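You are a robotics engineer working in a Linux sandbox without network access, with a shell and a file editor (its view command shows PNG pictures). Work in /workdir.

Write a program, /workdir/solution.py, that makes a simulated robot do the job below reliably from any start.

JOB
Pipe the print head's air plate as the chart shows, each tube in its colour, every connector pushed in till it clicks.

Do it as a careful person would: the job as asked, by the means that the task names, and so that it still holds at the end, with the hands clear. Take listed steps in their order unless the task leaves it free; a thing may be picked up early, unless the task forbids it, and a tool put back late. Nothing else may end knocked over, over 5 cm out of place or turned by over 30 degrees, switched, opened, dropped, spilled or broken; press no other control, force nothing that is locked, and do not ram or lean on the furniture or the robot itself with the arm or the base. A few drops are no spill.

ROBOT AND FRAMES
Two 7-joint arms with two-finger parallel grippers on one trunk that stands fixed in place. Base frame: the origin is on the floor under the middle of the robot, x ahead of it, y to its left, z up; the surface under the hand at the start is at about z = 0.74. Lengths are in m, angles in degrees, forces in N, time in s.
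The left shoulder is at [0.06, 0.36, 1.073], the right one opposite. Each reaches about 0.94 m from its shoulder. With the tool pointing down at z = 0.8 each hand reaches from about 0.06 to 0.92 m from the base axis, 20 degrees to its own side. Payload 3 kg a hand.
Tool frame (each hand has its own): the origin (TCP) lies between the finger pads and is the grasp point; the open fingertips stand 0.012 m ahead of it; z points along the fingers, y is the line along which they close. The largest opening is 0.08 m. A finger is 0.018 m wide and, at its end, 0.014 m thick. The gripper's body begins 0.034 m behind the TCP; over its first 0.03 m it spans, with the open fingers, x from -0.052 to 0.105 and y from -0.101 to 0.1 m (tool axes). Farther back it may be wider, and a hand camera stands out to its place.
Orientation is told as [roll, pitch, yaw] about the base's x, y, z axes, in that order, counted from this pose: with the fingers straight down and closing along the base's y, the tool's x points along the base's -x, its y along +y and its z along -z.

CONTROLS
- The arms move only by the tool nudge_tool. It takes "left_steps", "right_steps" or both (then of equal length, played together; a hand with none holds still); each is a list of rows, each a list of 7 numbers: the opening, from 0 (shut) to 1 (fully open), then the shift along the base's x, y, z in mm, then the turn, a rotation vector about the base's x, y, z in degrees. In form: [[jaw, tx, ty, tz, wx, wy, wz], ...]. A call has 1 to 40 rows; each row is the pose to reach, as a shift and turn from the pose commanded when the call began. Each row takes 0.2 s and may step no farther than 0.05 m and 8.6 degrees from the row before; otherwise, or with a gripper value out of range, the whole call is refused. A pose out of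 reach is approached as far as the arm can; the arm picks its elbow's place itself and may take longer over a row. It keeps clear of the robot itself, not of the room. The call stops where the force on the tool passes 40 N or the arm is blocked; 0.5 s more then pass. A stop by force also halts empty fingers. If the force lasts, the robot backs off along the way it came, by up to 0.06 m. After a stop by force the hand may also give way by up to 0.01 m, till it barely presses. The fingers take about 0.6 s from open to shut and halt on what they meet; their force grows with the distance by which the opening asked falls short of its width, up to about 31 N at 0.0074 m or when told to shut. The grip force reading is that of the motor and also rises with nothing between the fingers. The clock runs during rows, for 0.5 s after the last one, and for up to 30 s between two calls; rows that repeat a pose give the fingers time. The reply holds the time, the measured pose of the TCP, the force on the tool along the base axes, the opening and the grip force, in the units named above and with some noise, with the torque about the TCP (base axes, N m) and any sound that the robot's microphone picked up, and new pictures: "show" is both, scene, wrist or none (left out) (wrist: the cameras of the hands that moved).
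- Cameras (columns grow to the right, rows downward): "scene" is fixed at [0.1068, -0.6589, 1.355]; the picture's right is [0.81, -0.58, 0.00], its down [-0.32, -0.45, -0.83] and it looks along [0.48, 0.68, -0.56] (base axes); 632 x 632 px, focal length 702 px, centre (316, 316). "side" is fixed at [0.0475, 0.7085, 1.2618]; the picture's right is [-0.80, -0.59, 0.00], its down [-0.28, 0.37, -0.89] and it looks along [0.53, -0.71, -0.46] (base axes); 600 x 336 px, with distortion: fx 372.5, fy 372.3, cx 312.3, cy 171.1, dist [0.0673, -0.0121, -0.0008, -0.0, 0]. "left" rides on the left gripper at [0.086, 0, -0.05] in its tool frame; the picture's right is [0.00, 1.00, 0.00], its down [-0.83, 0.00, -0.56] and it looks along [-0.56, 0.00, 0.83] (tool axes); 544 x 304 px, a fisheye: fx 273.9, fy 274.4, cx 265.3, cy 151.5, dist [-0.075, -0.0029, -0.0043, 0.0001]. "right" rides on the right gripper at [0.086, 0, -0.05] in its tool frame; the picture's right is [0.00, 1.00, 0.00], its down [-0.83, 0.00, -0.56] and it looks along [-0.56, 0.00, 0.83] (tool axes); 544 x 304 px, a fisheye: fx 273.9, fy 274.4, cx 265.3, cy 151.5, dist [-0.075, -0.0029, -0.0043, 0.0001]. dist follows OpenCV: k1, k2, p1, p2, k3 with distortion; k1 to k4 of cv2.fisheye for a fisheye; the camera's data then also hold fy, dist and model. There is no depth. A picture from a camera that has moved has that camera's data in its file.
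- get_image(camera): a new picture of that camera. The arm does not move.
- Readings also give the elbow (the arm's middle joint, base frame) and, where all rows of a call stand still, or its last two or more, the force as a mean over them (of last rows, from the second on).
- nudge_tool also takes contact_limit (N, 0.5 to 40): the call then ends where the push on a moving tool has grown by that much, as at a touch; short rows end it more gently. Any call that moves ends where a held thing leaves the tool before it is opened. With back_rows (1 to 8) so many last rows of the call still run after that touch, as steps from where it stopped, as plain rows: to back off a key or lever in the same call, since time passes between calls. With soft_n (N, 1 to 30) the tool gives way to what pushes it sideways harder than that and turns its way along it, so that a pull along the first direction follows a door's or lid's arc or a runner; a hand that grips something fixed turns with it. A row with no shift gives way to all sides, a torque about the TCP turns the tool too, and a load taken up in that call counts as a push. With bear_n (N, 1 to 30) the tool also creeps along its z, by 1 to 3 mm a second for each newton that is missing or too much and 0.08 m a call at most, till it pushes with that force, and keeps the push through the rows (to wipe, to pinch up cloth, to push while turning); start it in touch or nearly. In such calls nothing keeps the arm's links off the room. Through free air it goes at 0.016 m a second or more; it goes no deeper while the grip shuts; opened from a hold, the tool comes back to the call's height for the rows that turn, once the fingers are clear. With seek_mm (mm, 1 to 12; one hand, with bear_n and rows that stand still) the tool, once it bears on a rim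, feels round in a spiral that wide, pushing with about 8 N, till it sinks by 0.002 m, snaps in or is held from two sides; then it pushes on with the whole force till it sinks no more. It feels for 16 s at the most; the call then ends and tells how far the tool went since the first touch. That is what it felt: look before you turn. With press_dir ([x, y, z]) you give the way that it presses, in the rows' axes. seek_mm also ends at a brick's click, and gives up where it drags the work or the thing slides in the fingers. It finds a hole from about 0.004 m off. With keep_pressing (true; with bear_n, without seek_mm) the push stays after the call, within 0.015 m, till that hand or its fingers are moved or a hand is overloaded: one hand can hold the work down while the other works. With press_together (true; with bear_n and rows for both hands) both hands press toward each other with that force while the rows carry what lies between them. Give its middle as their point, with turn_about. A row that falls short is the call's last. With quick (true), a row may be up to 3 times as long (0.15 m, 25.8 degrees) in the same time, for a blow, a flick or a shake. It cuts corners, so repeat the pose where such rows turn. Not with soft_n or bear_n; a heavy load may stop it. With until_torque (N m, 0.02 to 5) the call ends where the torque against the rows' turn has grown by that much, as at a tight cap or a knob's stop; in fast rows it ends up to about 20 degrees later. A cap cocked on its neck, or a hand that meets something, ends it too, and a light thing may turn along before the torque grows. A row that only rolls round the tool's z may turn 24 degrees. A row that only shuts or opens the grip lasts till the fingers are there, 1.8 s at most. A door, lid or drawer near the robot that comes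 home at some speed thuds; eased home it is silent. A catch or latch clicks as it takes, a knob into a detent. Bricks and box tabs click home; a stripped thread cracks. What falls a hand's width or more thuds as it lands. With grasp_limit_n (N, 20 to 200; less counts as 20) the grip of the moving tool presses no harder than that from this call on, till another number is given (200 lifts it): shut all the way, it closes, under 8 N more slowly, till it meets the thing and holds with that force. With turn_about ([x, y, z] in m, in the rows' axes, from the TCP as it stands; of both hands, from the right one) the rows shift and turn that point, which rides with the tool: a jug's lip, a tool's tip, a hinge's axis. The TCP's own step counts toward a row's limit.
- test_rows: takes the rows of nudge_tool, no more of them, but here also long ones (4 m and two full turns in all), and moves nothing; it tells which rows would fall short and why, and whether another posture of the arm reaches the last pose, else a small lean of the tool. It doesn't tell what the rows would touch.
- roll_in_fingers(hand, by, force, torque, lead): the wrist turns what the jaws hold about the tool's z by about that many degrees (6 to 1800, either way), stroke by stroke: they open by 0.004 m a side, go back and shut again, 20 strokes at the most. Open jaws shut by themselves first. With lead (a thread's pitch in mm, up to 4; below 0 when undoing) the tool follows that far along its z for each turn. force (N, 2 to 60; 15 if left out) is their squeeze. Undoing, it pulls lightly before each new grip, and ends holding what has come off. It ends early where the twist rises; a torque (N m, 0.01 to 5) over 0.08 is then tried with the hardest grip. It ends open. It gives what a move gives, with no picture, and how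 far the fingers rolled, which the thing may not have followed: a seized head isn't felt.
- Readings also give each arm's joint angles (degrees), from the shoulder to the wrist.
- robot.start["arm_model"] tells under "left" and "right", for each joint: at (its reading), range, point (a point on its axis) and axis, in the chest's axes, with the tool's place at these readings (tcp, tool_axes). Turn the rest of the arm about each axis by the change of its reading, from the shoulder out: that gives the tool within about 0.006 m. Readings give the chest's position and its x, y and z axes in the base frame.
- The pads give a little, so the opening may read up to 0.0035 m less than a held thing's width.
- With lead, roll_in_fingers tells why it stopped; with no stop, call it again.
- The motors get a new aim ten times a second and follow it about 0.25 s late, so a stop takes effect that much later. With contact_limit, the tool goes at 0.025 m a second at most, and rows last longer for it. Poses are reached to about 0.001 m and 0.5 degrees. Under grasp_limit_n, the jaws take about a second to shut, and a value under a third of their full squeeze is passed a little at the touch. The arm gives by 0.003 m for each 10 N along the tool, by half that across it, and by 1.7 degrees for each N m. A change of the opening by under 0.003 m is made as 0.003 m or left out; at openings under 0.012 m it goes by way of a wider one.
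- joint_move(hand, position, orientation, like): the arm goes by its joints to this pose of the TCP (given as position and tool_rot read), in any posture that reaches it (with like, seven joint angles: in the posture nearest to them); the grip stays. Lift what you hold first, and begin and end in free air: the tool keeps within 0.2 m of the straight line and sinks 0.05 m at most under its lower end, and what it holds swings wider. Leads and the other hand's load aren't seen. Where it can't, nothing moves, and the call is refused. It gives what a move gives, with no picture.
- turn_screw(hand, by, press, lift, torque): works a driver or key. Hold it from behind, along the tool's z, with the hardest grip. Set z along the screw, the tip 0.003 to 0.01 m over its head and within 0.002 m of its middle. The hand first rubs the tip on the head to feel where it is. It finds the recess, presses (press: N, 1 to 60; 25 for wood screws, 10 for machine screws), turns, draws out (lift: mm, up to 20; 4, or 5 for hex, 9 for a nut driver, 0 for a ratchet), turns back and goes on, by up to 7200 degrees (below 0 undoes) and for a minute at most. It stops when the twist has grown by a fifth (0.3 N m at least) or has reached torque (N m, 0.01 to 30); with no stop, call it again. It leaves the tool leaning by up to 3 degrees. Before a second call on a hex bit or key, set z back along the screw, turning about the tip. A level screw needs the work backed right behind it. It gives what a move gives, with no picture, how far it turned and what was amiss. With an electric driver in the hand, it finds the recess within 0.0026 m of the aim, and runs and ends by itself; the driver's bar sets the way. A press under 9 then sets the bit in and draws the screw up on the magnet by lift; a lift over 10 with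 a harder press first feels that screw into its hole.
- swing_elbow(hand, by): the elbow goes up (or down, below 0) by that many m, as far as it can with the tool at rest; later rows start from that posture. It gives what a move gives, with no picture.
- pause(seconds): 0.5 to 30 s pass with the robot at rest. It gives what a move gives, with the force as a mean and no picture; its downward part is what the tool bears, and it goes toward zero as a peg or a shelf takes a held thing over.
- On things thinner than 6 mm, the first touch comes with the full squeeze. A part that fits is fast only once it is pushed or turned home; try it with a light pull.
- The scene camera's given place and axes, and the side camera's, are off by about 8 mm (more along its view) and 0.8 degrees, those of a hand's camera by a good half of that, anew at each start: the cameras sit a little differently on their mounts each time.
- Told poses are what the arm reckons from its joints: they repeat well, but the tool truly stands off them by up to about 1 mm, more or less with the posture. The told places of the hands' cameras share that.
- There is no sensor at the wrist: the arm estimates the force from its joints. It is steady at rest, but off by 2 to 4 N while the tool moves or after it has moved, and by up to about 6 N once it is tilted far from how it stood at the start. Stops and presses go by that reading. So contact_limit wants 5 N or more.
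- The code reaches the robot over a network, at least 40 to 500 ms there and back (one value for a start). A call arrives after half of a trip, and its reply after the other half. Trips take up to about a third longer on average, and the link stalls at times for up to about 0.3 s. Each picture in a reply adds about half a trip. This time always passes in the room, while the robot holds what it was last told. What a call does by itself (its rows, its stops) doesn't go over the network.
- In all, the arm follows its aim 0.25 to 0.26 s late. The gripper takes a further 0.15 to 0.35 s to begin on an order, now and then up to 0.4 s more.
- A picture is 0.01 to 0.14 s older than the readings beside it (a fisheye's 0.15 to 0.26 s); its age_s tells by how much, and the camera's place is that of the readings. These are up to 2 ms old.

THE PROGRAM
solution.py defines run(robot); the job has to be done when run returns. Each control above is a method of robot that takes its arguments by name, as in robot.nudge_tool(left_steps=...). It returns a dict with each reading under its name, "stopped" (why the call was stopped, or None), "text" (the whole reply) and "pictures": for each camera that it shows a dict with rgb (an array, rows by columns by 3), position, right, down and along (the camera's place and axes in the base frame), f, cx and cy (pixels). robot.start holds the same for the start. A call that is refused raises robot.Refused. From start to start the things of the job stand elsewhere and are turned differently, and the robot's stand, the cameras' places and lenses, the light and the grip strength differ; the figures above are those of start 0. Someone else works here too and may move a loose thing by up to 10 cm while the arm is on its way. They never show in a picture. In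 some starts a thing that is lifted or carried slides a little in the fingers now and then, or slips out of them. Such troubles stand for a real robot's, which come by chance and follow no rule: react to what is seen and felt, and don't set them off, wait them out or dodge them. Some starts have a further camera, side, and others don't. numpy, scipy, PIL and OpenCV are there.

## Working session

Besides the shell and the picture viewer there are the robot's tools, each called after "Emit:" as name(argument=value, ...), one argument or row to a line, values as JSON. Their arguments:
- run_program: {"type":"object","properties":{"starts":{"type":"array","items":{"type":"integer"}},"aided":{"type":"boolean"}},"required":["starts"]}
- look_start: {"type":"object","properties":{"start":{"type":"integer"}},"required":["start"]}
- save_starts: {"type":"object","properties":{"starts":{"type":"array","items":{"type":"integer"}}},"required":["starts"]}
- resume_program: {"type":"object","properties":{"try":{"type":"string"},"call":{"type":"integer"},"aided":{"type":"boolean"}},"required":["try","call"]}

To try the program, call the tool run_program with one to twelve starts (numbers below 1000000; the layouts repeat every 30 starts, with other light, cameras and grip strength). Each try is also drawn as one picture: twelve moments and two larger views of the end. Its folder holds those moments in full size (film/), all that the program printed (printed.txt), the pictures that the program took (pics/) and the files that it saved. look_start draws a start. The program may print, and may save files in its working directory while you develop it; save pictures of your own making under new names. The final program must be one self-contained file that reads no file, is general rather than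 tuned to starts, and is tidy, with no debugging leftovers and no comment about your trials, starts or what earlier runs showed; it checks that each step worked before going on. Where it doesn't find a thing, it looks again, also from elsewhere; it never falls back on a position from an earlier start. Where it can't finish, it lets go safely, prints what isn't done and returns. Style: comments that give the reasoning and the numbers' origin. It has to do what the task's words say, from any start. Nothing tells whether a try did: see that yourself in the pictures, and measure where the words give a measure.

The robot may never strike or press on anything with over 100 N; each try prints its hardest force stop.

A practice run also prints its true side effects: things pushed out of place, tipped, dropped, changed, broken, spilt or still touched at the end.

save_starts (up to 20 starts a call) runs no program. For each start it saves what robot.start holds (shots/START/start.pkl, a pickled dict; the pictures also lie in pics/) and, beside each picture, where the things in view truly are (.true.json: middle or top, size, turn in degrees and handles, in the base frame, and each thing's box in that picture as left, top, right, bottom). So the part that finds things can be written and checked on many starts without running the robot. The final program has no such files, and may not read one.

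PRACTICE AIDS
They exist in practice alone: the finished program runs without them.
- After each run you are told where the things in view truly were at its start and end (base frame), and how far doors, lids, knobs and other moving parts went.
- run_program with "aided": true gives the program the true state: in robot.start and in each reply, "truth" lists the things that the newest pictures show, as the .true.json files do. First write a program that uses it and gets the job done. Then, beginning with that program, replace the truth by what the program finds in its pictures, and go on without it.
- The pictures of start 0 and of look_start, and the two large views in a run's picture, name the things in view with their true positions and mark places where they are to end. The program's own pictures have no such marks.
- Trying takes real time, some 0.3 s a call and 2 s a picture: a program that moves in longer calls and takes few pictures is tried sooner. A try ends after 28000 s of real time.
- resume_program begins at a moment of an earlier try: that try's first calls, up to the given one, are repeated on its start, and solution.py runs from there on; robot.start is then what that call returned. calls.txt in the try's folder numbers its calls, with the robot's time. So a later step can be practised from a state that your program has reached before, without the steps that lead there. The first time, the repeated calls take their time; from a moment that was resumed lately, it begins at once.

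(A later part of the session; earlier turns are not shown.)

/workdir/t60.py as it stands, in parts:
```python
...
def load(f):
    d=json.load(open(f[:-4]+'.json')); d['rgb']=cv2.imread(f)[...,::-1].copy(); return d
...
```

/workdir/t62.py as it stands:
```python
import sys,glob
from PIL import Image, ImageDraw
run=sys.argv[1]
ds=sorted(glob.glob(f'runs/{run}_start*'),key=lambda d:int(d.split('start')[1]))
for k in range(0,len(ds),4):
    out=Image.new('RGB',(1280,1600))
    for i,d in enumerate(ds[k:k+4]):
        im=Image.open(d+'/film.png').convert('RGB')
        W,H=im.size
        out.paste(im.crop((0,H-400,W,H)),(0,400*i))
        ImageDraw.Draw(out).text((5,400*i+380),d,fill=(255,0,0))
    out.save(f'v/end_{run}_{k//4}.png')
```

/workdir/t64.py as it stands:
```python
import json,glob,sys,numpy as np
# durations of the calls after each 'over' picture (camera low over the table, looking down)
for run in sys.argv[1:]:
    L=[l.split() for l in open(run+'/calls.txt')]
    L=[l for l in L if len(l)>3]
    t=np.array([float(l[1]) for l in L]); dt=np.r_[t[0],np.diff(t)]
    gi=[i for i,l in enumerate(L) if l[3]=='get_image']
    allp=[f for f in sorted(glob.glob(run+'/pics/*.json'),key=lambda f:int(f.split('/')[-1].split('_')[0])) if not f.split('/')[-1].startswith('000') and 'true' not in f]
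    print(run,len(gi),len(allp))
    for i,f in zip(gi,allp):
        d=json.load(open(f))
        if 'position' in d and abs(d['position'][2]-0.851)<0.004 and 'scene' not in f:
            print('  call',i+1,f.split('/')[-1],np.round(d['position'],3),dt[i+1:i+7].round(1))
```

Emit:
run_program(
  starts=[95,108,113,114,118,119,4127,50216,271830,777013,900007,123465],
)

```text
start 95: the program ran to its end; ended at 1618 s after 637 calls; force stops 0; side effects: none; picture: runs/054_start95/film.png
truly, at the start (base frame, m): black air tube middle [0.447, 0.36, 0.743]; black tube connector middle [0.464, 0.257, 0.746], turned 39.0 degrees; black tube connector middle [0.501, 0.271, 0.746], turned -170.0 degrees; green air tube middle [0.729, 0.318, 0.744]; green tube connector middle [0.716, 0.213, 0.746], turned -176.0 degrees; green tube connector middle [0.755, 0.218, 0.746], turned -178.0 degrees; orange air tube middle [0.698, 0.339, 0.744]; orange tube connector middle [0.635, 0.256, 0.746], turned 146.0 degrees; orange tube connector middle [0.667, 0.24, 0.747], turned -156.0 degrees; green air tube middle [0.492, -0.38, 0.743]; green tube connector middle [0.498, -0.275, 0.746], turned 14.0 degrees; green tube connector middle [0.537, -0.285, 0.746], turned 154.0 degrees; orange air tube middle [0.605, -0.425, 0.743]; orange tube connector middle [0.587, -0.322, 0.746], turned 103.0 degrees; orange tube connector middle [0.627, -0.322, 0.746], turned 18.0 degrees; green air tube middle [0.532, 0.34, 0.743]
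truly, at the end (base frame, m): black air tube middle [0.497, 0.061, 0.867]; black tube connector middle [0.554, 0.096, 0.809], turned 105.0 degrees; black tube connector middle [0.556, 0.025, 0.81], turned 126.0 degrees; green air tube middle [0.612, -0.007, 0.876]; green tube connector middle [0.58, -0.106, 0.81], turned -56.0 degrees; green tube connector middle [0.707, 0.018, 0.809], turned -109.0 degrees; orange air tube middle [0.6, 0.049, 0.88]; orange tube connector middle [0.707, 0.076, 0.809], turned 51.0 degrees; orange tube connector middle [0.543, -0.043, 0.81], turned 84.0 degrees; green air tube middle [0.644, -0.103, 0.87]; green tube connector middle [0.58, -0.167, 0.81], turned -76.0 degrees; green tube connector middle [0.707, -0.167, 0.811], turned -112.0 degrees; orange air tube middle [0.606, -0.031, 0.876]; orange tube connector middle [0.707, -0.046, 0.809], turned 71.0 degrees; orange tube connector middle [0.543, -0.106, 0.81], turned 110.0 degrees; green air tube middle [0.613, 0.075, 0.878]

start 108: the program ran to its end; ended at 1495 s after 644 calls; force stops 0; side effects: none; picture: runs/054_start108/film.png
truly, at the start (base frame, m): black air tube middle [0.393, 0.258, 0.743]; black tube connector middle [0.408, 0.154, 0.746], turned 38.0 degrees; black tube connector middle [0.446, 0.168, 0.746], turned -171.0 degrees; green air tube middle [0.765, 0.211, 0.743]; green tube connector middle [0.699, 0.129, 0.746], turned -9.0 degrees; green tube connector middle [0.734, 0.111, 0.746], turned 142.0 degrees; orange air tube middle [0.606, 0.272, 0.743]; orange tube connector middle [0.582, 0.171, 0.746], turned 25.0 degrees; orange tube connector middle [0.622, 0.169, 0.746], turned 25.0 degrees; green air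 tube middle [0.384, -0.493, 0.743]; green tube connector middle [0.407, -0.391, 0.746], turned 7.0 degrees; green tube connector middle [0.444, -0.407, 0.746], turned 145.0 degrees; orange air tube middle [0.51, -0.484, 0.743]; orange tube connector middle [0.54, -0.383, 0.746], turned 76.0 degrees; orange tube connector middle [0.575, -0.402, 0.746], turned -9.0 degrees; green air tube middle [0.508, 0.227, 0.743]
truly, at the end (base frame, m): black air tube middle [0.448, -0.039, 0.868]; black tube connector middle [0.504, -0.004, 0.809], turned 105.0 degrees; black tube connector middle [0.506, -0.075, 0.811], turned 126.0 degrees; green air tube middle [0.562, -0.024, 0.877]; green tube connector middle [0.53, -0.143, 0.81], turned -55.0 degrees; green tube connector middle [0.657, 0.04, 0.809], turned -116.0 degrees; orange air tube middle [0.551, -0.052, 0.881]; orange tube connector middle [0.493, -0.143, 0.81], turned -95.0 degrees; orange tube connector middle [0.657, -0.024, 0.809], turned -110.0 degrees; green air tube middle [0.594, -0.204, 0.873]; green tube connector middle [0.53, -0.267, 0.81], turned -73.0 degrees; green tube connector middle [0.657, -0.267, 0.81], turned -112.0 degrees; orange air tube middle [0.557, -0.192, 0.878]; orange tube connector middle [0.657, -0.204, 0.809], turned 72.0 degrees; orange tube connector middle [0.493, -0.268, 0.81], turned 110.0 degrees; green air tube middle [0.561, -0.108, 0.876]

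start 113: the program ran to its end; ended at 1385 s after 656 calls; force stops 0; side effects: none; picture: runs/054_start113/film.png
truly, at the start (base frame, m): black air tube middle [0.602, 0.403, 0.743]; black tube connector middle [0.571, 0.303, 0.747], turned -171.0 degrees; black tube connector middle [0.611, 0.299, 0.746], turned 158.0 degrees; green air tube middle [0.823, 0.292, 0.743]; green tube connector middle [0.748, 0.219, 0.746], turned -16.0 degrees; green tube connector middle [0.78, 0.196, 0.746], turned 135.0 degrees; orange air tube middle [0.669, 0.315, 0.743]; orange tube connector middle [0.639, 0.215, 0.746], turned 22.0 degrees; orange tube connector middle [0.679, 0.211, 0.746], turned 22.0 degrees; green air tube middle [0.485, -0.384, 0.743]; green tube connector middle [0.489, -0.279, 0.746], turned 16.0 degrees; green tube connector middle [0.528, -0.288, 0.746], turned 156.0 degrees; orange air tube middle [0.627, -0.411, 0.743]; orange tube connector middle [0.607, -0.308, 0.746], turned 103.0 degrees; orange tube connector middle [0.647, -0.308, 0.746], turned 19.0 degrees; green air tube middle [0.556, 0.317, 0.743]
truly, at the end (base frame, m): black air tube middle [0.51, 0.078, 0.894]; black tube connector middle [0.555, 0.025, 0.81], turned -56.0 degrees; black tube connector middle [0.553, 0.096, 0.81], turned -58.0 degrees; green air tube middle [0.611, -0.007, 0.874]; green tube connector middle [0.58, -0.106, 0.81], turned -55.0 degrees; green tube connector middle [0.707, 0.018, 0.809], turned -121.0 degrees; orange air tube middle [0.602, 0.047, 0.882]; orange tube connector middle [0.543, -0.044, 0.809], turned -94.0 degrees; orange tube connector middle [0.707, 0.076, 0.81], turned -121.0 degrees; green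 air tube middle [0.646, -0.103, 0.871]; green tube connector middle [0.58, -0.167, 0.81], turned -78.0 degrees; green tube connector middle [0.707, -0.167, 0.81], turned -115.0 degrees; orange air tube middle [0.607, -0.03, 0.873]; orange tube connector middle [0.707, -0.046, 0.81], turned 74.0 degrees; orange tube connector middle [0.543, -0.105, 0.81], turned 107.0 degrees; green air tube middle [0.613, 0.075, 0.878]

start 114: the program ran to its end; ended at 1444 s after 641 calls; force stops 0; side effects: none; picture: runs/054_start114/film.png
truly, at the start (base frame, m): black air tube middle [0.486, 0.367, 0.743]; black tube connector middle [0.458, 0.266, 0.746], turned 15.0 degrees; black tube connector middle [0.498, 0.263, 0.746], turned 165.0 degrees; green air tube middle [0.714, 0.341, 0.744]; green tube connector middle [0.712, 0.241, 0.746], turned 12.0 degrees; green tube connector middle [0.75, 0.239, 0.746], turned 11.0 degrees; orange air tube middle [0.66, 0.341, 0.744]; orange tube connector middle [0.63, 0.237, 0.746], turned 172.0 degrees; orange tube connector middle [0.67, 0.241, 0.746], turned 174.0 degrees; green air tube middle [0.583, -0.388, 0.743]; green tube connector middle [0.513, -0.312, 0.746], turned 42.0 degrees; green tube connector middle [0.546, -0.289, 0.746], turned -175.0 degrees; orange air tube middle [0.626, -0.408, 0.744]; orange tube connector middle [0.593, -0.312, 0.747], turned -161.0 degrees; orange tube connector middle [0.638, -0.3, 0.746], turned 179.0 degrees; green air tube middle [0.574, 0.329, 0.743]
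truly, at the end (base frame, m): black air tube middle [0.495, 0.079, 0.879]; black tube connector middle [0.555, 0.025, 0.81], turned -49.0 degrees; black tube connector middle [0.553, 0.096, 0.81], turned -57.0 degrees; green air tube middle [0.612, -0.007, 0.878]; green tube connector middle [0.707, 0.018, 0.809], turned 50.0 degrees; green tube connector middle [0.58, -0.105, 0.811], turned 124.0 degrees; orange air tube middle [0.602, 0.049, 0.882]; orange tube connector middle [0.543, -0.044, 0.809], turned -114.0 degrees; orange tube connector middle [0.707, 0.076, 0.809], turned -109.0 degrees; green air tube middle [0.639, -0.12, 0.882]; green tube connector middle [0.707, -0.168, 0.81], turned 73.0 degrees; green tube connector middle [0.58, -0.168, 0.809], turned 114.0 degrees; orange air tube middle [0.605, -0.034, 0.877]; orange tube connector middle [0.543, -0.106, 0.81], turned -85.0 degrees; orange tube connector middle [0.707, -0.046, 0.809], turned -110.0 degrees; green air tube middle [0.612, 0.075, 0.877]

start 118: the program ran to its end; ended at 1432 s after 669 calls; force stops 0; side effects: none; picture: runs/054_start118/film.png
truly, at the start (base frame, m): black air tube middle [0.365, 0.315, 0.743]; black tube connector middle [0.332, 0.216, 0.746], turned 12.0 degrees; black tube connector middle [0.372, 0.211, 0.746], turned 163.0 degrees; green air tube middle [0.695, 0.307, 0.743]; green tube connector middle [0.655, 0.21, 0.746], turned 8.0 degrees; green tube connector middle [0.695, 0.202, 0.746], turned 159.0 degrees; orange air tube middle [0.563, 0.276, 0.743]; orange tube connector middle [0.53, 0.177, 0.746], turned 20.0 degrees; orange tube connector middle [0.57, 0.172, 0.746], turned 20.0 degrees; green air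 tube middle [0.337, -0.445, 0.743]; green tube connector middle [0.357, -0.342, 0.746], turned 6.0 degrees; green tube connector middle [0.394, -0.357, 0.746], turned 147.0 degrees; orange air tube middle [0.459, -0.414, 0.743]; orange tube connector middle [0.458, -0.31, 0.746], turned 93.0 degrees; orange tube connector middle [0.498, -0.317, 0.746], turned 8.0 degrees; green air tube middle [0.484, 0.32, 0.743]
truly, at the end (base frame, m): black air tube middle [0.397, 0.013, 0.865]; black tube connector middle [0.454, 0.046, 0.809], turned 106.0 degrees; black tube connector middle [0.456, -0.025, 0.81], turned 126.0 degrees; green air tube middle [0.512, -0.056, 0.878]; green tube connector middle [0.48, -0.155, 0.81], turned -56.0 degrees; green tube connector middle [0.607, -0.032, 0.809], turned -118.0 degrees; orange air tube middle [0.502, -0.002, 0.88]; orange tube connector middle [0.443, -0.094, 0.81], turned -93.0 degrees; orange tube connector middle [0.607, 0.026, 0.809], turned -117.0 degrees; green air tube middle [0.544, -0.154, 0.872]; green tube connector middle [0.48, -0.217, 0.81], turned -68.0 degrees; green tube connector middle [0.607, -0.217, 0.81], turned -111.0 degrees; orange air tube middle [0.505, -0.085, 0.878]; orange tube connector middle [0.443, -0.156, 0.81], turned -85.0 degrees; orange tube connector middle [0.607, -0.096, 0.81], turned -107.0 degrees; green air tube middle [0.509, 0.02, 0.868]

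start 119: the program ran to its end; ended at 1362 s after 662 calls; force stops 0; side effects: none; picture: runs/054_start119/film.png
truly, at the start (base frame, m): black air tube middle [0.479, 0.187, 0.744]; black tube connector middle [0.421, 0.09, 0.746], turned 155.0 degrees; black tube connector middle [0.465, 0.093, 0.746], turned 151.0 degrees; green air tube middle [0.706, 0.213, 0.743]; green tube connector middle [0.694, 0.109, 0.746], turned 23.0 degrees; green tube connector middle [0.734, 0.112, 0.746], turned 174.0 degrees; orange air tube middle [0.592, 0.168, 0.743]; orange tube connector middle [0.582, 0.064, 0.746], turned 36.0 degrees; orange tube connector middle [0.622, 0.068, 0.746], turned 36.0 degrees; green air tube middle [0.471, -0.571, 0.743]; green tube connector middle [0.445, -0.47, 0.746], turned 33.0 degrees; green tube connector middle [0.485, -0.467, 0.746], turned 171.0 degrees; orange air tube middle [0.534, -0.528, 0.743]; orange tube connector middle [0.535, -0.424, 0.746], turned 101.0 degrees; orange tube connector middle [0.574, -0.432, 0.746], turned 5.0 degrees; green air tube middle [0.528, 0.195, 0.744]
truly, at the end (base frame, m): black air tube middle [0.445, -0.08, 0.861]; black tube connector middle [0.506, -0.125, 0.81], turned -56.0 degrees; black tube connector middle [0.504, -0.054, 0.81], turned -70.0 degrees; green air tube middle [0.561, -0.156, 0.876]; green tube connector middle [0.53, -0.256, 0.811], turned -56.0 degrees; green tube connector middle [0.657, -0.132, 0.809], turned -112.0 degrees; orange air tube middle [0.552, -0.099, 0.88]; orange tube connector middle [0.493, -0.193, 0.81], turned -97.0 degrees; orange tube connector middle [0.657, -0.074, 0.809], turned -109.0 degrees; green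 air tube middle [0.592, -0.262, 0.883]; green tube connector middle [0.657, -0.317, 0.81], turned 77.0 degrees; green tube connector middle [0.53, -0.317, 0.81], turned 104.0 degrees; orange air tube middle [0.557, -0.181, 0.875]; orange tube connector middle [0.657, -0.196, 0.809], turned 71.0 degrees; orange tube connector middle [0.493, -0.256, 0.81], turned 110.0 degrees; green air tube middle [0.561, -0.074, 0.875]

start 4127: the program ran to its end; ended at 1369 s after 663 calls; force stops 0; side effects: none; picture: runs/054_start4127/film.png
truly, at the start (base frame, m): black air tube middle [0.322, 0.236, 0.743]; black tube connector middle [0.309, 0.133, 0.746], turned 23.0 degrees; black tube connector middle [0.349, 0.135, 0.746], turned 174.0 degrees; green air tube middle [0.559, 0.244, 0.743]; green tube connector middle [0.569, 0.139, 0.746], turned 35.0 degrees; green tube connector middle [0.607, 0.15, 0.746], turned -174.0 degrees; orange air tube middle [0.498, 0.221, 0.743]; orange tube connector middle [0.483, 0.117, 0.746], turned 41.0 degrees; orange tube connector middle [0.523, 0.119, 0.746], turned 56.0 degrees; green air tube middle [0.365, -0.478, 0.743]; green tube connector middle [0.351, -0.374, 0.746], turned 25.0 degrees; green tube connector middle [0.391, -0.376, 0.746], turned 165.0 degrees; orange air tube middle [0.479, -0.506, 0.743]; orange tube connector middle [0.444, -0.408, 0.746], turned 112.0 degrees; orange tube connector middle [0.484, -0.402, 0.746], turned 27.0 degrees; green air tube middle [0.443, 0.269, 0.743]
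truly, at the end (base frame, m): black air tube middle [0.348, -0.04, 0.865]; black tube connector middle [0.404, -0.004, 0.809], turned 106.0 degrees; black tube connector middle [0.406, -0.075, 0.81], turned 124.0 degrees; green air tube middle [0.462, -0.108, 0.877]; green tube connector middle [0.43, -0.206, 0.809], turned -56.0 degrees; green tube connector middle [0.557, -0.082, 0.809], turned -110.0 degrees; orange air tube middle [0.453, -0.05, 0.881]; orange tube connector middle [0.393, -0.144, 0.809], turned -96.0 degrees; orange tube connector middle [0.557, -0.024, 0.809], turned -113.0 degrees; green air tube middle [0.489, -0.22, 0.881]; green tube connector middle [0.557, -0.268, 0.809], turned 86.0 degrees; green tube connector middle [0.43, -0.268, 0.809], turned 108.0 degrees; orange air tube middle [0.456, -0.132, 0.877]; orange tube connector middle [0.557, -0.146, 0.809], turned 71.0 degrees; orange tube connector middle [0.393, -0.206, 0.809], turned 110.0 degrees; green air tube middle [0.461, -0.024, 0.876]

start 50216: the program ran to its end; ended at 1576 s after 693 calls; force stops 0; side effects: none; picture: runs/054_start50216/film.png
truly, at the start (base frame, m): black air tube middle [0.392, 0.308, 0.743]; black tube connector middle [0.391, 0.204, 0.746], turned 29.0 degrees; black tube connector middle [0.43, 0.211, 0.746], turned -180.0 degrees; green air tube middle [0.693, 0.304, 0.743]; green tube connector middle [0.692, 0.199, 0.746], turned 30.0 degrees; green tube connector middle [0.732, 0.207, 0.746], turned -179.0 degrees; orange air tube middle [0.579, 0.309, 0.743]; orange tube connector middle [0.583, 0.204, 0.746], turned 41.0 degrees; orange tube connector middle [0.622, 0.214, 0.746], turned 41.0 degrees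; green air tube middle [0.43, -0.406, 0.743]; green tube connector middle [0.462, -0.306, 0.746], turned 0.0 degrees; green tube connector middle [0.497, -0.326, 0.746], turned 140.0 degrees; orange air tube middle [0.595, -0.459, 0.743]; orange tube connector middle [0.551, -0.363, 0.746], turned 117.0 degrees; orange tube connector middle [0.59, -0.354, 0.746], turned 32.0 degrees; green air tube middle [0.495, 0.288, 0.743]
truly, at the end (base frame, m): black air tube middle [0.448, 0.012, 0.87]; black tube connector middle [0.504, 0.046, 0.809], turned 106.0 degrees; black tube connector middle [0.505, -0.025, 0.811], turned 127.0 degrees; green air tube middle [0.562, -0.058, 0.877]; green tube connector middle [0.53, -0.156, 0.81], turned -54.0 degrees; green tube connector middle [0.657, -0.032, 0.809], turned -110.0 degrees; orange air tube middle [0.55, -0.001, 0.88]; orange tube connector middle [0.493, -0.093, 0.811], turned -94.0 degrees; orange tube connector middle [0.657, 0.026, 0.809], turned -112.0 degrees; green air tube middle [0.596, -0.153, 0.871]; green tube connector middle [0.531, -0.217, 0.811], turned -77.0 degrees; green tube connector middle [0.657, -0.217, 0.81], turned -116.0 degrees; orange air tube middle [0.556, -0.084, 0.878]; orange tube connector middle [0.493, -0.156, 0.811], turned -87.0 degrees; orange tube connector middle [0.657, -0.096, 0.809], turned -108.0 degrees; green air tube middle [0.558, 0.028, 0.871]

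start 271830: the program ran to its end; ended at 1421 s after 676 calls; force stops 0; side effects: none; picture: runs/054_start271830/film.png
truly, at the start (base frame, m): black air tube middle [0.392, 0.361, 0.743]; black tube connector middle [0.394, 0.256, 0.746], turned 31.0 degrees; black tube connector middle [0.433, 0.265, 0.746], turned -178.0 degrees; green air tube middle [0.722, 0.356, 0.744]; green tube connector middle [0.756, 0.254, 0.746], turned -155.0 degrees; green tube connector middle [0.781, 0.276, 0.746], turned -157.0 degrees; orange air tube middle [0.682, 0.364, 0.744]; orange tube connector middle [0.658, 0.264, 0.746], turned 174.0 degrees; orange tube connector middle [0.683, 0.261, 0.747], turned -153.0 degrees; green air tube middle [0.362, -0.284, 0.742]; green tube connector middle [0.387, -0.183, 0.746], turned -24.0 degrees; green tube connector middle [0.423, -0.2, 0.746], turned -24.0 degrees; orange air tube middle [0.516, -0.326, 0.743]; orange tube connector middle [0.526, -0.222, 0.746], turned 87.0 degrees; orange tube connector middle [0.564, -0.234, 0.746], turned 2.0 degrees; green air tube middle [0.477, 0.37, 0.743]
truly, at the end (base frame, m): black air tube middle [0.448, 0.11, 0.867]; black tube connector middle [0.504, 0.146, 0.809], turned 106.0 degrees; black tube connector middle [0.506, 0.075, 0.809], turned 126.0 degrees; green air tube middle [0.563, 0.047, 0.869]; green tube connector middle [0.53, -0.056, 0.81], turned -54.0 degrees; green tube connector middle [0.657, 0.068, 0.809], turned -113.0 degrees; orange air tube middle [0.551, 0.098, 0.882]; orange tube connector middle [0.657, 0.126, 0.809], turned 51.0 degrees; orange tube connector middle [0.493, 0.007, 0.81], turned 85.0 degrees;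 green air tube middle [0.597, -0.054, 0.873]; green tube connector middle [0.531, -0.117, 0.81], turned -76.0 degrees; green tube connector middle [0.657, -0.117, 0.81], turned -113.0 degrees; orange air tube middle [0.556, -0.044, 0.878]; orange tube connector middle [0.493, -0.118, 0.81], turned -86.0 degrees; orange tube connector middle [0.657, -0.054, 0.809], turned -105.0 degrees; green air tube middle [0.559, 0.124, 0.876]

start 777013: the program ran to its end; ended at 1514 s after 716 calls; force stops 3, the hardest at 84 N; side effects: none; picture: runs/054_start777013/film.png
truly, at the start (base frame, m): black air tube middle [0.326, 0.32, 0.743]; black tube connector middle [0.317, 0.216, 0.746], turned 25.0 degrees; black tube connector middle [0.357, 0.22, 0.746], turned 176.0 degrees; green air tube middle [0.607, 0.276, 0.743]; green tube connector middle [0.612, 0.172, 0.746], turned 33.0 degrees; green tube connector middle [0.651, 0.181, 0.746], turned -176.0 degrees; orange air tube middle [0.533, 0.321, 0.743]; orange tube connector middle [0.511, 0.219, 0.746], turned 26.0 degrees; orange tube connector middle [0.551, 0.218, 0.746], turned 26.0 degrees; green air tube middle [0.372, -0.414, 0.743]; green tube connector middle [0.298, -0.341, 0.746], turned 64.0 degrees; green tube connector middle [0.331, -0.318, 0.746], turned -158.0 degrees; orange air tube middle [0.468, -0.469, 0.743]; orange tube connector middle [0.423, -0.375, 0.746], turned 128.0 degrees; orange tube connector middle [0.461, -0.365, 0.746], turned 32.0 degrees; green air tube middle [0.446, 0.288, 0.743]
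truly, at the end (base frame, m): black air tube middle [0.37, -0.005, 0.87]; black tube connector middle [0.404, 0.046, 0.81], turned 106.0 degrees; black tube connector middle [0.405, -0.025, 0.809], turned 127.0 degrees; green air tube middle [0.461, -0.058, 0.876]; green tube connector middle [0.43, -0.156, 0.81], turned -56.0 degrees; green tube connector middle [0.557, -0.032, 0.809], turned -118.0 degrees; orange air tube middle [0.45, -0.002, 0.88]; orange tube connector middle [0.393, -0.094, 0.81], turned -90.0 degrees; orange tube connector middle [0.556, 0.026, 0.81], turned -111.0 degrees; green air tube middle [0.489, -0.174, 0.883]; green tube connector middle [0.43, -0.218, 0.811], turned -73.0 degrees; green tube connector middle [0.557, -0.218, 0.809], turned -112.0 degrees; orange air tube middle [0.456, -0.083, 0.878]; orange tube connector middle [0.393, -0.156, 0.81], turned -85.0 degrees; orange tube connector middle [0.557, -0.096, 0.809], turned -110.0 degrees; green air tube middle [0.463, 0.026, 0.877]

start 900007: the program ran to its end; ended at 1562 s after 656 calls; force stops 0; side effects: none; picture: runs/054_start900007/film.png
truly, at the start (base frame, m): black air tube middle [0.463, 0.202, 0.743]; black tube connector middle [0.461, 0.097, 0.746], turned 29.0 degrees; black tube connector middle [0.5, 0.104, 0.746], turned 180.0 degrees; green air tube middle [0.726, 0.204, 0.744]; green tube connector middle [0.749, 0.103, 0.746], turned 27.0 degrees; green tube connector middle [0.787, 0.117, 0.746], turned 26.0 degrees; orange air tube middle [0.665, 0.173, 0.745]; orange tube connector middle [0.636, 0.072, 0.746], turned -6.0 degrees; orange tube connector middle [0.676, 0.069, 0.746], turned -1.0 degrees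; green air tube middle [0.474, -0.526, 0.743]; green tube connector middle [0.485, -0.422, 0.746], turned 11.0 degrees; green tube connector middle [0.523, -0.434, 0.746], turned 152.0 degrees; orange air tube middle [0.562, -0.518, 0.743]; orange tube connector middle [0.587, -0.417, 0.746], turned 78.0 degrees; orange tube connector middle [0.623, -0.434, 0.746], turned -6.0 degrees; green air tube middle [0.601, 0.171, 0.743]
truly, at the end (base frame, m): black air tube middle [0.51, -0.07, 0.893]; black tube connector middle [0.555, -0.125, 0.81], turned -51.0 degrees; black tube connector middle [0.553, -0.054, 0.81], turned -56.0 degrees; green air tube middle [0.614, -0.152, 0.869]; green tube connector middle [0.58, -0.256, 0.809], turned -56.0 degrees; green tube connector middle [0.707, -0.132, 0.809], turned -110.0 degrees; orange air tube middle [0.602, -0.1, 0.881]; orange tube connector middle [0.543, -0.193, 0.81], turned -93.0 degrees; orange tube connector middle [0.707, -0.074, 0.809], turned -109.0 degrees; green air tube middle [0.636, -0.268, 0.88]; green tube connector middle [0.707, -0.318, 0.809], turned 79.0 degrees; green tube connector middle [0.58, -0.318, 0.809], turned 105.0 degrees; orange air tube middle [0.605, -0.182, 0.874]; orange tube connector middle [0.543, -0.256, 0.809], turned -84.0 degrees; orange tube connector middle [0.707, -0.196, 0.81], turned -110.0 degrees; green air tube middle [0.61, -0.076, 0.876]

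start 123465: the program ran to its end; ended at 1449 s after 669 calls; force stops 0; side effects: none; picture: runs/054_start123465/film.png
truly, at the start (base frame, m): black air tube middle [0.309, 0.187, 0.744]; black tube connector middle [0.275, 0.088, 0.746], turned 166.0 degrees; black tube connector middle [0.315, 0.084, 0.746], turned 172.0 degrees; green air tube middle [0.628, 0.303, 0.743]; green tube connector middle [0.572, 0.215, 0.746], turned -3.0 degrees; green tube connector middle [0.609, 0.2, 0.746], turned 148.0 degrees; orange air tube middle [0.493, 0.309, 0.743]; orange tube connector middle [0.476, 0.205, 0.746], turned 30.0 degrees; orange tube connector middle [0.516, 0.207, 0.746], turned 30.0 degrees; green air tube middle [0.367, -0.423, 0.743]; green tube connector middle [0.366, -0.318, 0.746], turned 18.0 degrees; green tube connector middle [0.405, -0.325, 0.746], turned 159.0 degrees; orange air tube middle [0.459, -0.443, 0.743]; orange tube connector middle [0.439, -0.34, 0.746], turned 103.0 degrees; orange tube connector middle [0.478, -0.34, 0.746], turned 19.0 degrees; green air tube middle [0.356, 0.265, 0.743]
truly, at the end (base frame, m): black air tube middle [0.369, 0.008, 0.89]; black tube connector middle [0.406, -0.025, 0.81], turned -49.0 degrees; black tube connector middle [0.404, 0.046, 0.809], turned -69.0 degrees; green air tube middle [0.461, -0.058, 0.874]; green tube connector middle [0.557, -0.032, 0.81], turned 51.0 degrees; green tube connector middle [0.43, -0.156, 0.81], turned 125.0 degrees; orange air tube middle [0.452, 0.001, 0.879]; orange tube connector middle [0.393, -0.093, 0.81], turned -94.0 degrees; orange tube connector middle [0.557, 0.026, 0.809], turned -108.0 degrees; green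 air tube middle [0.497, -0.152, 0.868]; green tube connector middle [0.431, -0.217, 0.81], turned -75.0 degrees; green tube connector middle [0.557, -0.217, 0.81], turned -112.0 degrees; orange air tube middle [0.457, -0.079, 0.874]; orange tube connector middle [0.557, -0.096, 0.809], turned 71.0 degrees; orange tube connector middle [0.393, -0.156, 0.809], turned 109.0 degrees; green air tube middle [0.483, -0.009, 0.849]
```

```bash
cd /workdir && cmp solution.py final_054.py && for d in runs/054_start*; do echo "$d: $(cat $d/printed.txt | tr '\n' '|')"; done; python t62.py 054; python t64.py runs/054_start777013
```

```text
runs/054_start108: 
runs/054_start113: 
runs/054_start114: 
runs/054_start118: 
runs/054_start119: 
runs/054_start123465: 
runs/054_start271830: 
runs/054_start4127: 
runs/054_start50216: 
runs/054_start777013: 
runs/054_start900007: 
runs/054_start95: 
runs/054_start777013 114 114
  call 33 042_left.json [0.331 0.423 0.849] [2.5 2.4 1.9 1.9 3.2 1.5]
  call 119 150_left.json [0.435 0.391 0.849] [2.5 2.7 1.9 1.6 3.3 1.8]
  call 206 247_left.json [0.513 0.422 0.85 ] [2.6 2.6 1.6 1.6 3.3 1.8]
  call 329 379_left.json [0.562 0.369 0.849] [2.5 2.5 1.7 1.6 3.3 1.4]
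  call 408 462_right.json [ 0.458 -0.365  0.849] [2.5 2.4 1.8 1.7 3.2 3.8]
  call 512 570_right.json [ 0.537 -0.352  0.848] [2.5 2.2 1.8 1.7 3.2 3.9]
  call 615 677_right.json [ 0.332 -0.314  0.848] [2.5 2.4 1.8 1.8 3.2 3.5]
```

View /workdir/runs/054_start777013/film.png

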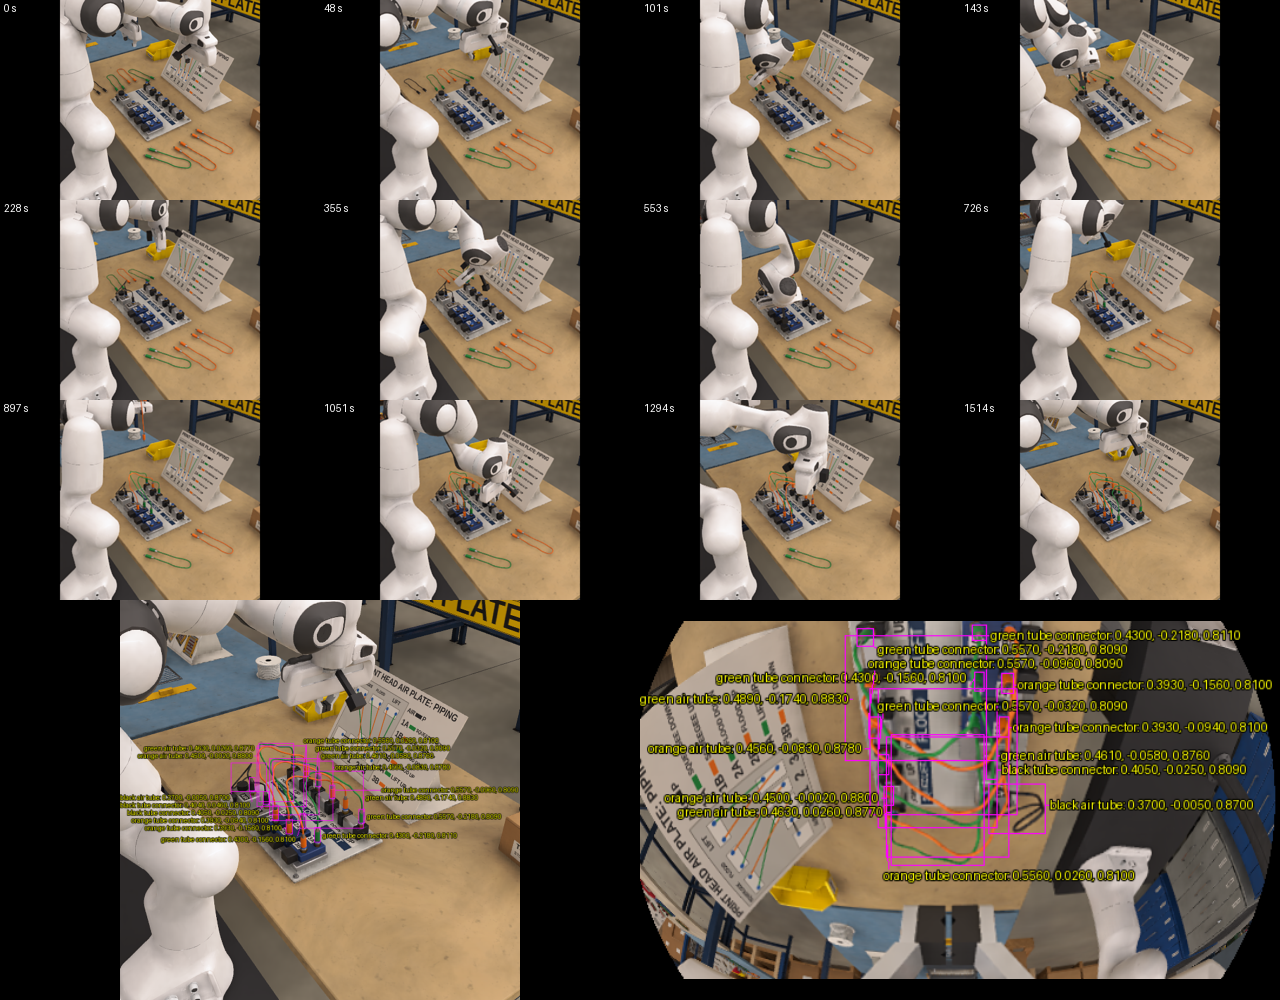

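```bash
cd /workdir && cat > t65.py <<'EOF'
import sys,glob,json,numpy as np
run=sys.argv[1]; a,b=int(sys.argv[2]),int(sys.argv[3])
L=[l.split() for l in open(run+'/calls.txt')]
L=[l for l in L if len(l)>3]
t=np.array([float(l[1]) for l in L]); dt=np.r_[t[0],np.diff(t)]
gi=[i for i,l in enumerate(L) if l[3]=='get_image']
allp=[f for f in sorted(glob.glob(run+'/pics/*.json'),key=lambda f:int(f.split('/')[-1].split('_')[0])) if not f.split('/')[-1].startswith('000') and 'true' not in f]
pic=dict(zip(gi,allp))
s=''
for i in range(a-1,min(b,len(L))):
    if i in pic: s+=f"\n[{i+1} t={t[i]} {pic[i].split('/')[-1][:-5]} {np.round(json.load(open(pic[i]))['position'],3).tolist()}] "
    else: s+=f"{L[i][3][0] if L[i][3]!='nudge_tool' else ''}{dt[i]:.1f} "
print(s)
EOF
python t65.py runs/054_start777013 30 410; tail -3 runs/054_start777013/calls.txt
```

```text
j2.1 2.1 1.9 
[33 t=55.4 042_left [0.331, 0.423, 0.849]] 2.5 2.4 1.9 1.9 3.2 1.5 1.7 j2.2 1.9 3.1 p4.7 2.4 
[46 t=85.0 059_right [0.387, 0.062, 1.103]] 1.9 
[48 t=87.0 061_right [0.493, 0.034, 1.101]] 2.2 2.2 2.1 
[52 t=93.6 066_right [0.532, 0.109, 1.024]] 1.4 1.8 2.4 
[56 t=99.4 071_right [0.478, -0.03, 0.894]] 1.9 
[58 t=101.5 074_right [0.414, -0.059, 0.894]] 1.3 1.6 2.1 0.8 4.9 1.6 2.5 3.0 1.7 1.9 p3.2 1.8 
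[71 t=128.0 091_right [0.289, -0.126, 0.986]] 2.0 
[73 t=130.1 093_right [0.395, -0.154, 0.986]] 2.7 2.3 2.0 2.2 1.5 2.0 
[80 t=143.0 102_right [0.313, -0.115, 0.98]] 1.9 
[82 t=145.0 104_right [0.418, -0.142, 0.979]] 1.7 2.3 1.8 
[86 t=151.1 109_right [0.409, -0.088, 0.902]] 2.1 1.9 6.2 2.5 1.2 1.8 
[93 t=167.0 117_right [0.48, -0.102, 0.885]] 1.9 
[95 t=169.1 119_right [0.417, -0.132, 0.884]] 1.3 1.6 1.9 5.7 1.8 2.5 3.0 2.4 8.7 2.2 2.7 p5.6 3.1 8.6 0.8 7.5 2.4 2.2 
[114 t=233.3 144_left [0.478, 0.275, 1.134]] 2.1 1.8 2.1 1.8 
[119 t=241.3 150_left [0.435, 0.391, 0.849]] 2.5 2.7 1.9 1.6 3.3 1.8 1.7 3.1 p4.6 2.1 
[130 t=266.7 162_right [0.51, 0.037, 1.102]] 2.3 
[132 t=269.1 165_right [0.607, 0.092, 1.102]] 1.7 2.4 1.9 
[136 t=275.2 169_right [0.53, 0.106, 1.014]] 1.4 2.2 2.4 
[140 t=281.4 173_right [0.536, -0.018, 0.895]] 1.9 
[142 t=283.4 176_right [0.476, 0.017, 0.895]] 1.5 1.7 2.0 0.9 11.3 1.2 1.2 1.3 1.2 1.3 1.2 1.3 1.2 1.2 1.3 1.8 2.5 3.0 3.1 1.5 1.9 p3.1 1.7 
[166 t=331.9 202_right [0.461, -0.108, 0.99]] 1.9 
[168 t=334.0 204_right [0.57, -0.088, 0.99]] 1.4 2.3 2.0 
[172 t=339.9 209_right [0.511, -0.052, 0.917]] 2.5 1.8 6.4 2.4 2.0 s1.0 1.8 
[180 t=358.0 218_right [0.505, -0.173, 0.889]] 1.9 
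[182 t=360.1 220_right [0.442, -0.203, 0.89]] 1.3 1.6 2.1 11.8 1.6 2.4 3.1 1.6 8.7 0.8 2.4 p5.7 3.0 7.5 7.4 1.7 j1.8 2.0 
[201 t=426.8 242_left [0.478, 0.276, 1.134]] 2.1 1.8 2.1 1.8 
[206 t=434.7 247_left [0.513, 0.422, 0.85]] 2.6 2.6 1.6 1.6 3.3 1.8 1.7 3.0 p4.7 2.0 
[217 t=459.7 259_right [0.511, 0.036, 1.102]] 2.3 
[219 t=462.1 261_right [0.607, 0.091, 1.102]] 1.7 2.2 2.0 
[223 t=468.2 265_right [0.533, 0.108, 1.019]] 1.3 2.3 2.4 
[227 t=474.3 270_right [0.537, -0.083, 0.895]] 2.0 
[229 t=476.4 272_right [0.475, -0.048, 0.895]] 1.3 1.7 2.0 0.9 10.1 1.3 1.2 1.3 1.2 1.2 1.3 1.2 1.3 2.2 2.5 3.0 3.1 1.4 1.9 p3.1 1.6 
[251 t=521.4 295_right [0.462, -0.172, 0.981]] 1.9 
[253 t=523.5 297_right [0.569, -0.152, 0.981]] 1.4 2.4 2.1 
[257 t=529.5 302_right [0.512, -0.113, 0.906]] 1.9 1.9 6.2 2.5 1.8 1.8 
[264 t=545.8 309_right [0.401, -0.202, 0.891]] 1.9 
[266 t=547.9 311_right [0.334, -0.184, 0.89]] 1.1 1.6 2.1 10.3 3.5 
[272 t=566.6 318_right [0.369, -0.19, 0.837]] 1.4 1.8 5.1 3.4 
[277 t=578.4 323_right [0.369, -0.2, 0.834]] 1.2 1.8 5.6 3.4 
[282 t=590.5 329_right [0.364, -0.2, 0.834]] 1.2 2.0 5.3 1.2 1.3 1.2 1.3 1.2 1.3 1.2 1.2 1.3 1.0 1.5 1.3 1.2 1.1 1.7 
[301 t=618.1 349_right [0.363, -0.202, 0.795]] 3.6 
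[303 t=621.8 351_right [0.363, -0.201, 0.83]] 1.1 2.1 5.9 1.2 1.3 1.2 1.3 1.8 2.4 3.1 2.0 8.5 2.4 p5.6 3.1 7.2 7.5 1.4 j1.1 2.1 
[324 t=684.2 373_left [0.478, 0.275, 1.134]] 2.1 1.4 2.1 1.8 
[329 t=691.8 379_left [0.562, 0.369, 0.849]] 2.5 2.5 1.7 1.6 3.3 1.4 1.7 3.0 p4.6 2.1 
[340 t=716.3 390_right [0.512, 0.037, 1.103]] 2.3 
[342 t=718.7 392_right [0.607, 0.091, 1.101]] 1.6 2.3 2.0 
[346 t=724.8 396_right [0.53, 0.107, 1.016]] 1.3 2.4 2.5 
[350 t=731.1 401_right [0.538, -0.139, 0.896]] 1.9 
[352 t=733.2 403_right [0.476, -0.104, 0.895]] 1.1 1.5 0.8 1.0 1.9 0.8 4.3 2.1 2.4 3.1 3.0 1.4 2.1 p3.1 1.7 
[368 t=763.6 419_right [0.461, -0.23, 0.991]] 1.9 
[370 t=765.7 422_right [0.57, -0.21, 0.991]] 1.4 2.5 1.8 
[374 t=771.5 426_right [0.51, -0.173, 0.918]] 2.4 2.0 6.2 2.5 1.8 1.8 
[381 t=788.4 433_right [0.506, -0.233, 0.889]] 1.9 
[383 t=790.4 435_right [0.441, -0.263, 0.889]] 1.4 1.6 2.0 4.3 1.8 2.5 3.0 1.6 8.7 2.6 p5.7 3.0 7.3 7.4 1.4 2.1 
[400 t=846.9 453_left [0.478, 0.276, 1.134]] 1.9 2.0 
[403 t=851.0 457_right [0.48, -0.412, 1.132]] 2.1 3.9 2.0 1.8 
[408 t=861.0 462_right [0.458, -0.365, 0.849]] 2.5 2.4 
714 1509.9 s nudge_tool
715 1512.3 s nudge_tool
716 1514.0 s joint_move
```

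```bash
cd /workdir && cat > t66.py <<'EOF'
import sys,cv2,numpy as np,json
run=sys.argv[1]; names=sys.argv[2:]
ims=[]
for n in names:
    im=cv2.imread(f'{run}/pics/{n}_right.png')[104:,135:395]
    im=cv2.resize(im,None,fx=2,fy=2,interpolation=cv2.INTER_CUBIC)
    d=json.load(open(f'{run}/pics/{n}_right.json'))
    cv2.putText(im,f"{n} {np.round(d['position'],4).tolist()}",(5,18),0,0.55,(0,255,255),1)
    ims.append(im)
while len(ims)%3: ims.append(ims[0]*0)
cv2.imwrite('v/a.png',np.vstack([np.hstack(ims[i:i+3]) for i in range(0,len(ims),3)]))
EOF
python t66.py runs/054_start777013 302 309 311 318 323 329 349 351 373 2>/dev/null || python t66.py runs/054_start777013 302 309 311 318 323 329 349 351; cmp solution.py final_054.py
```

```text
(no output)
```

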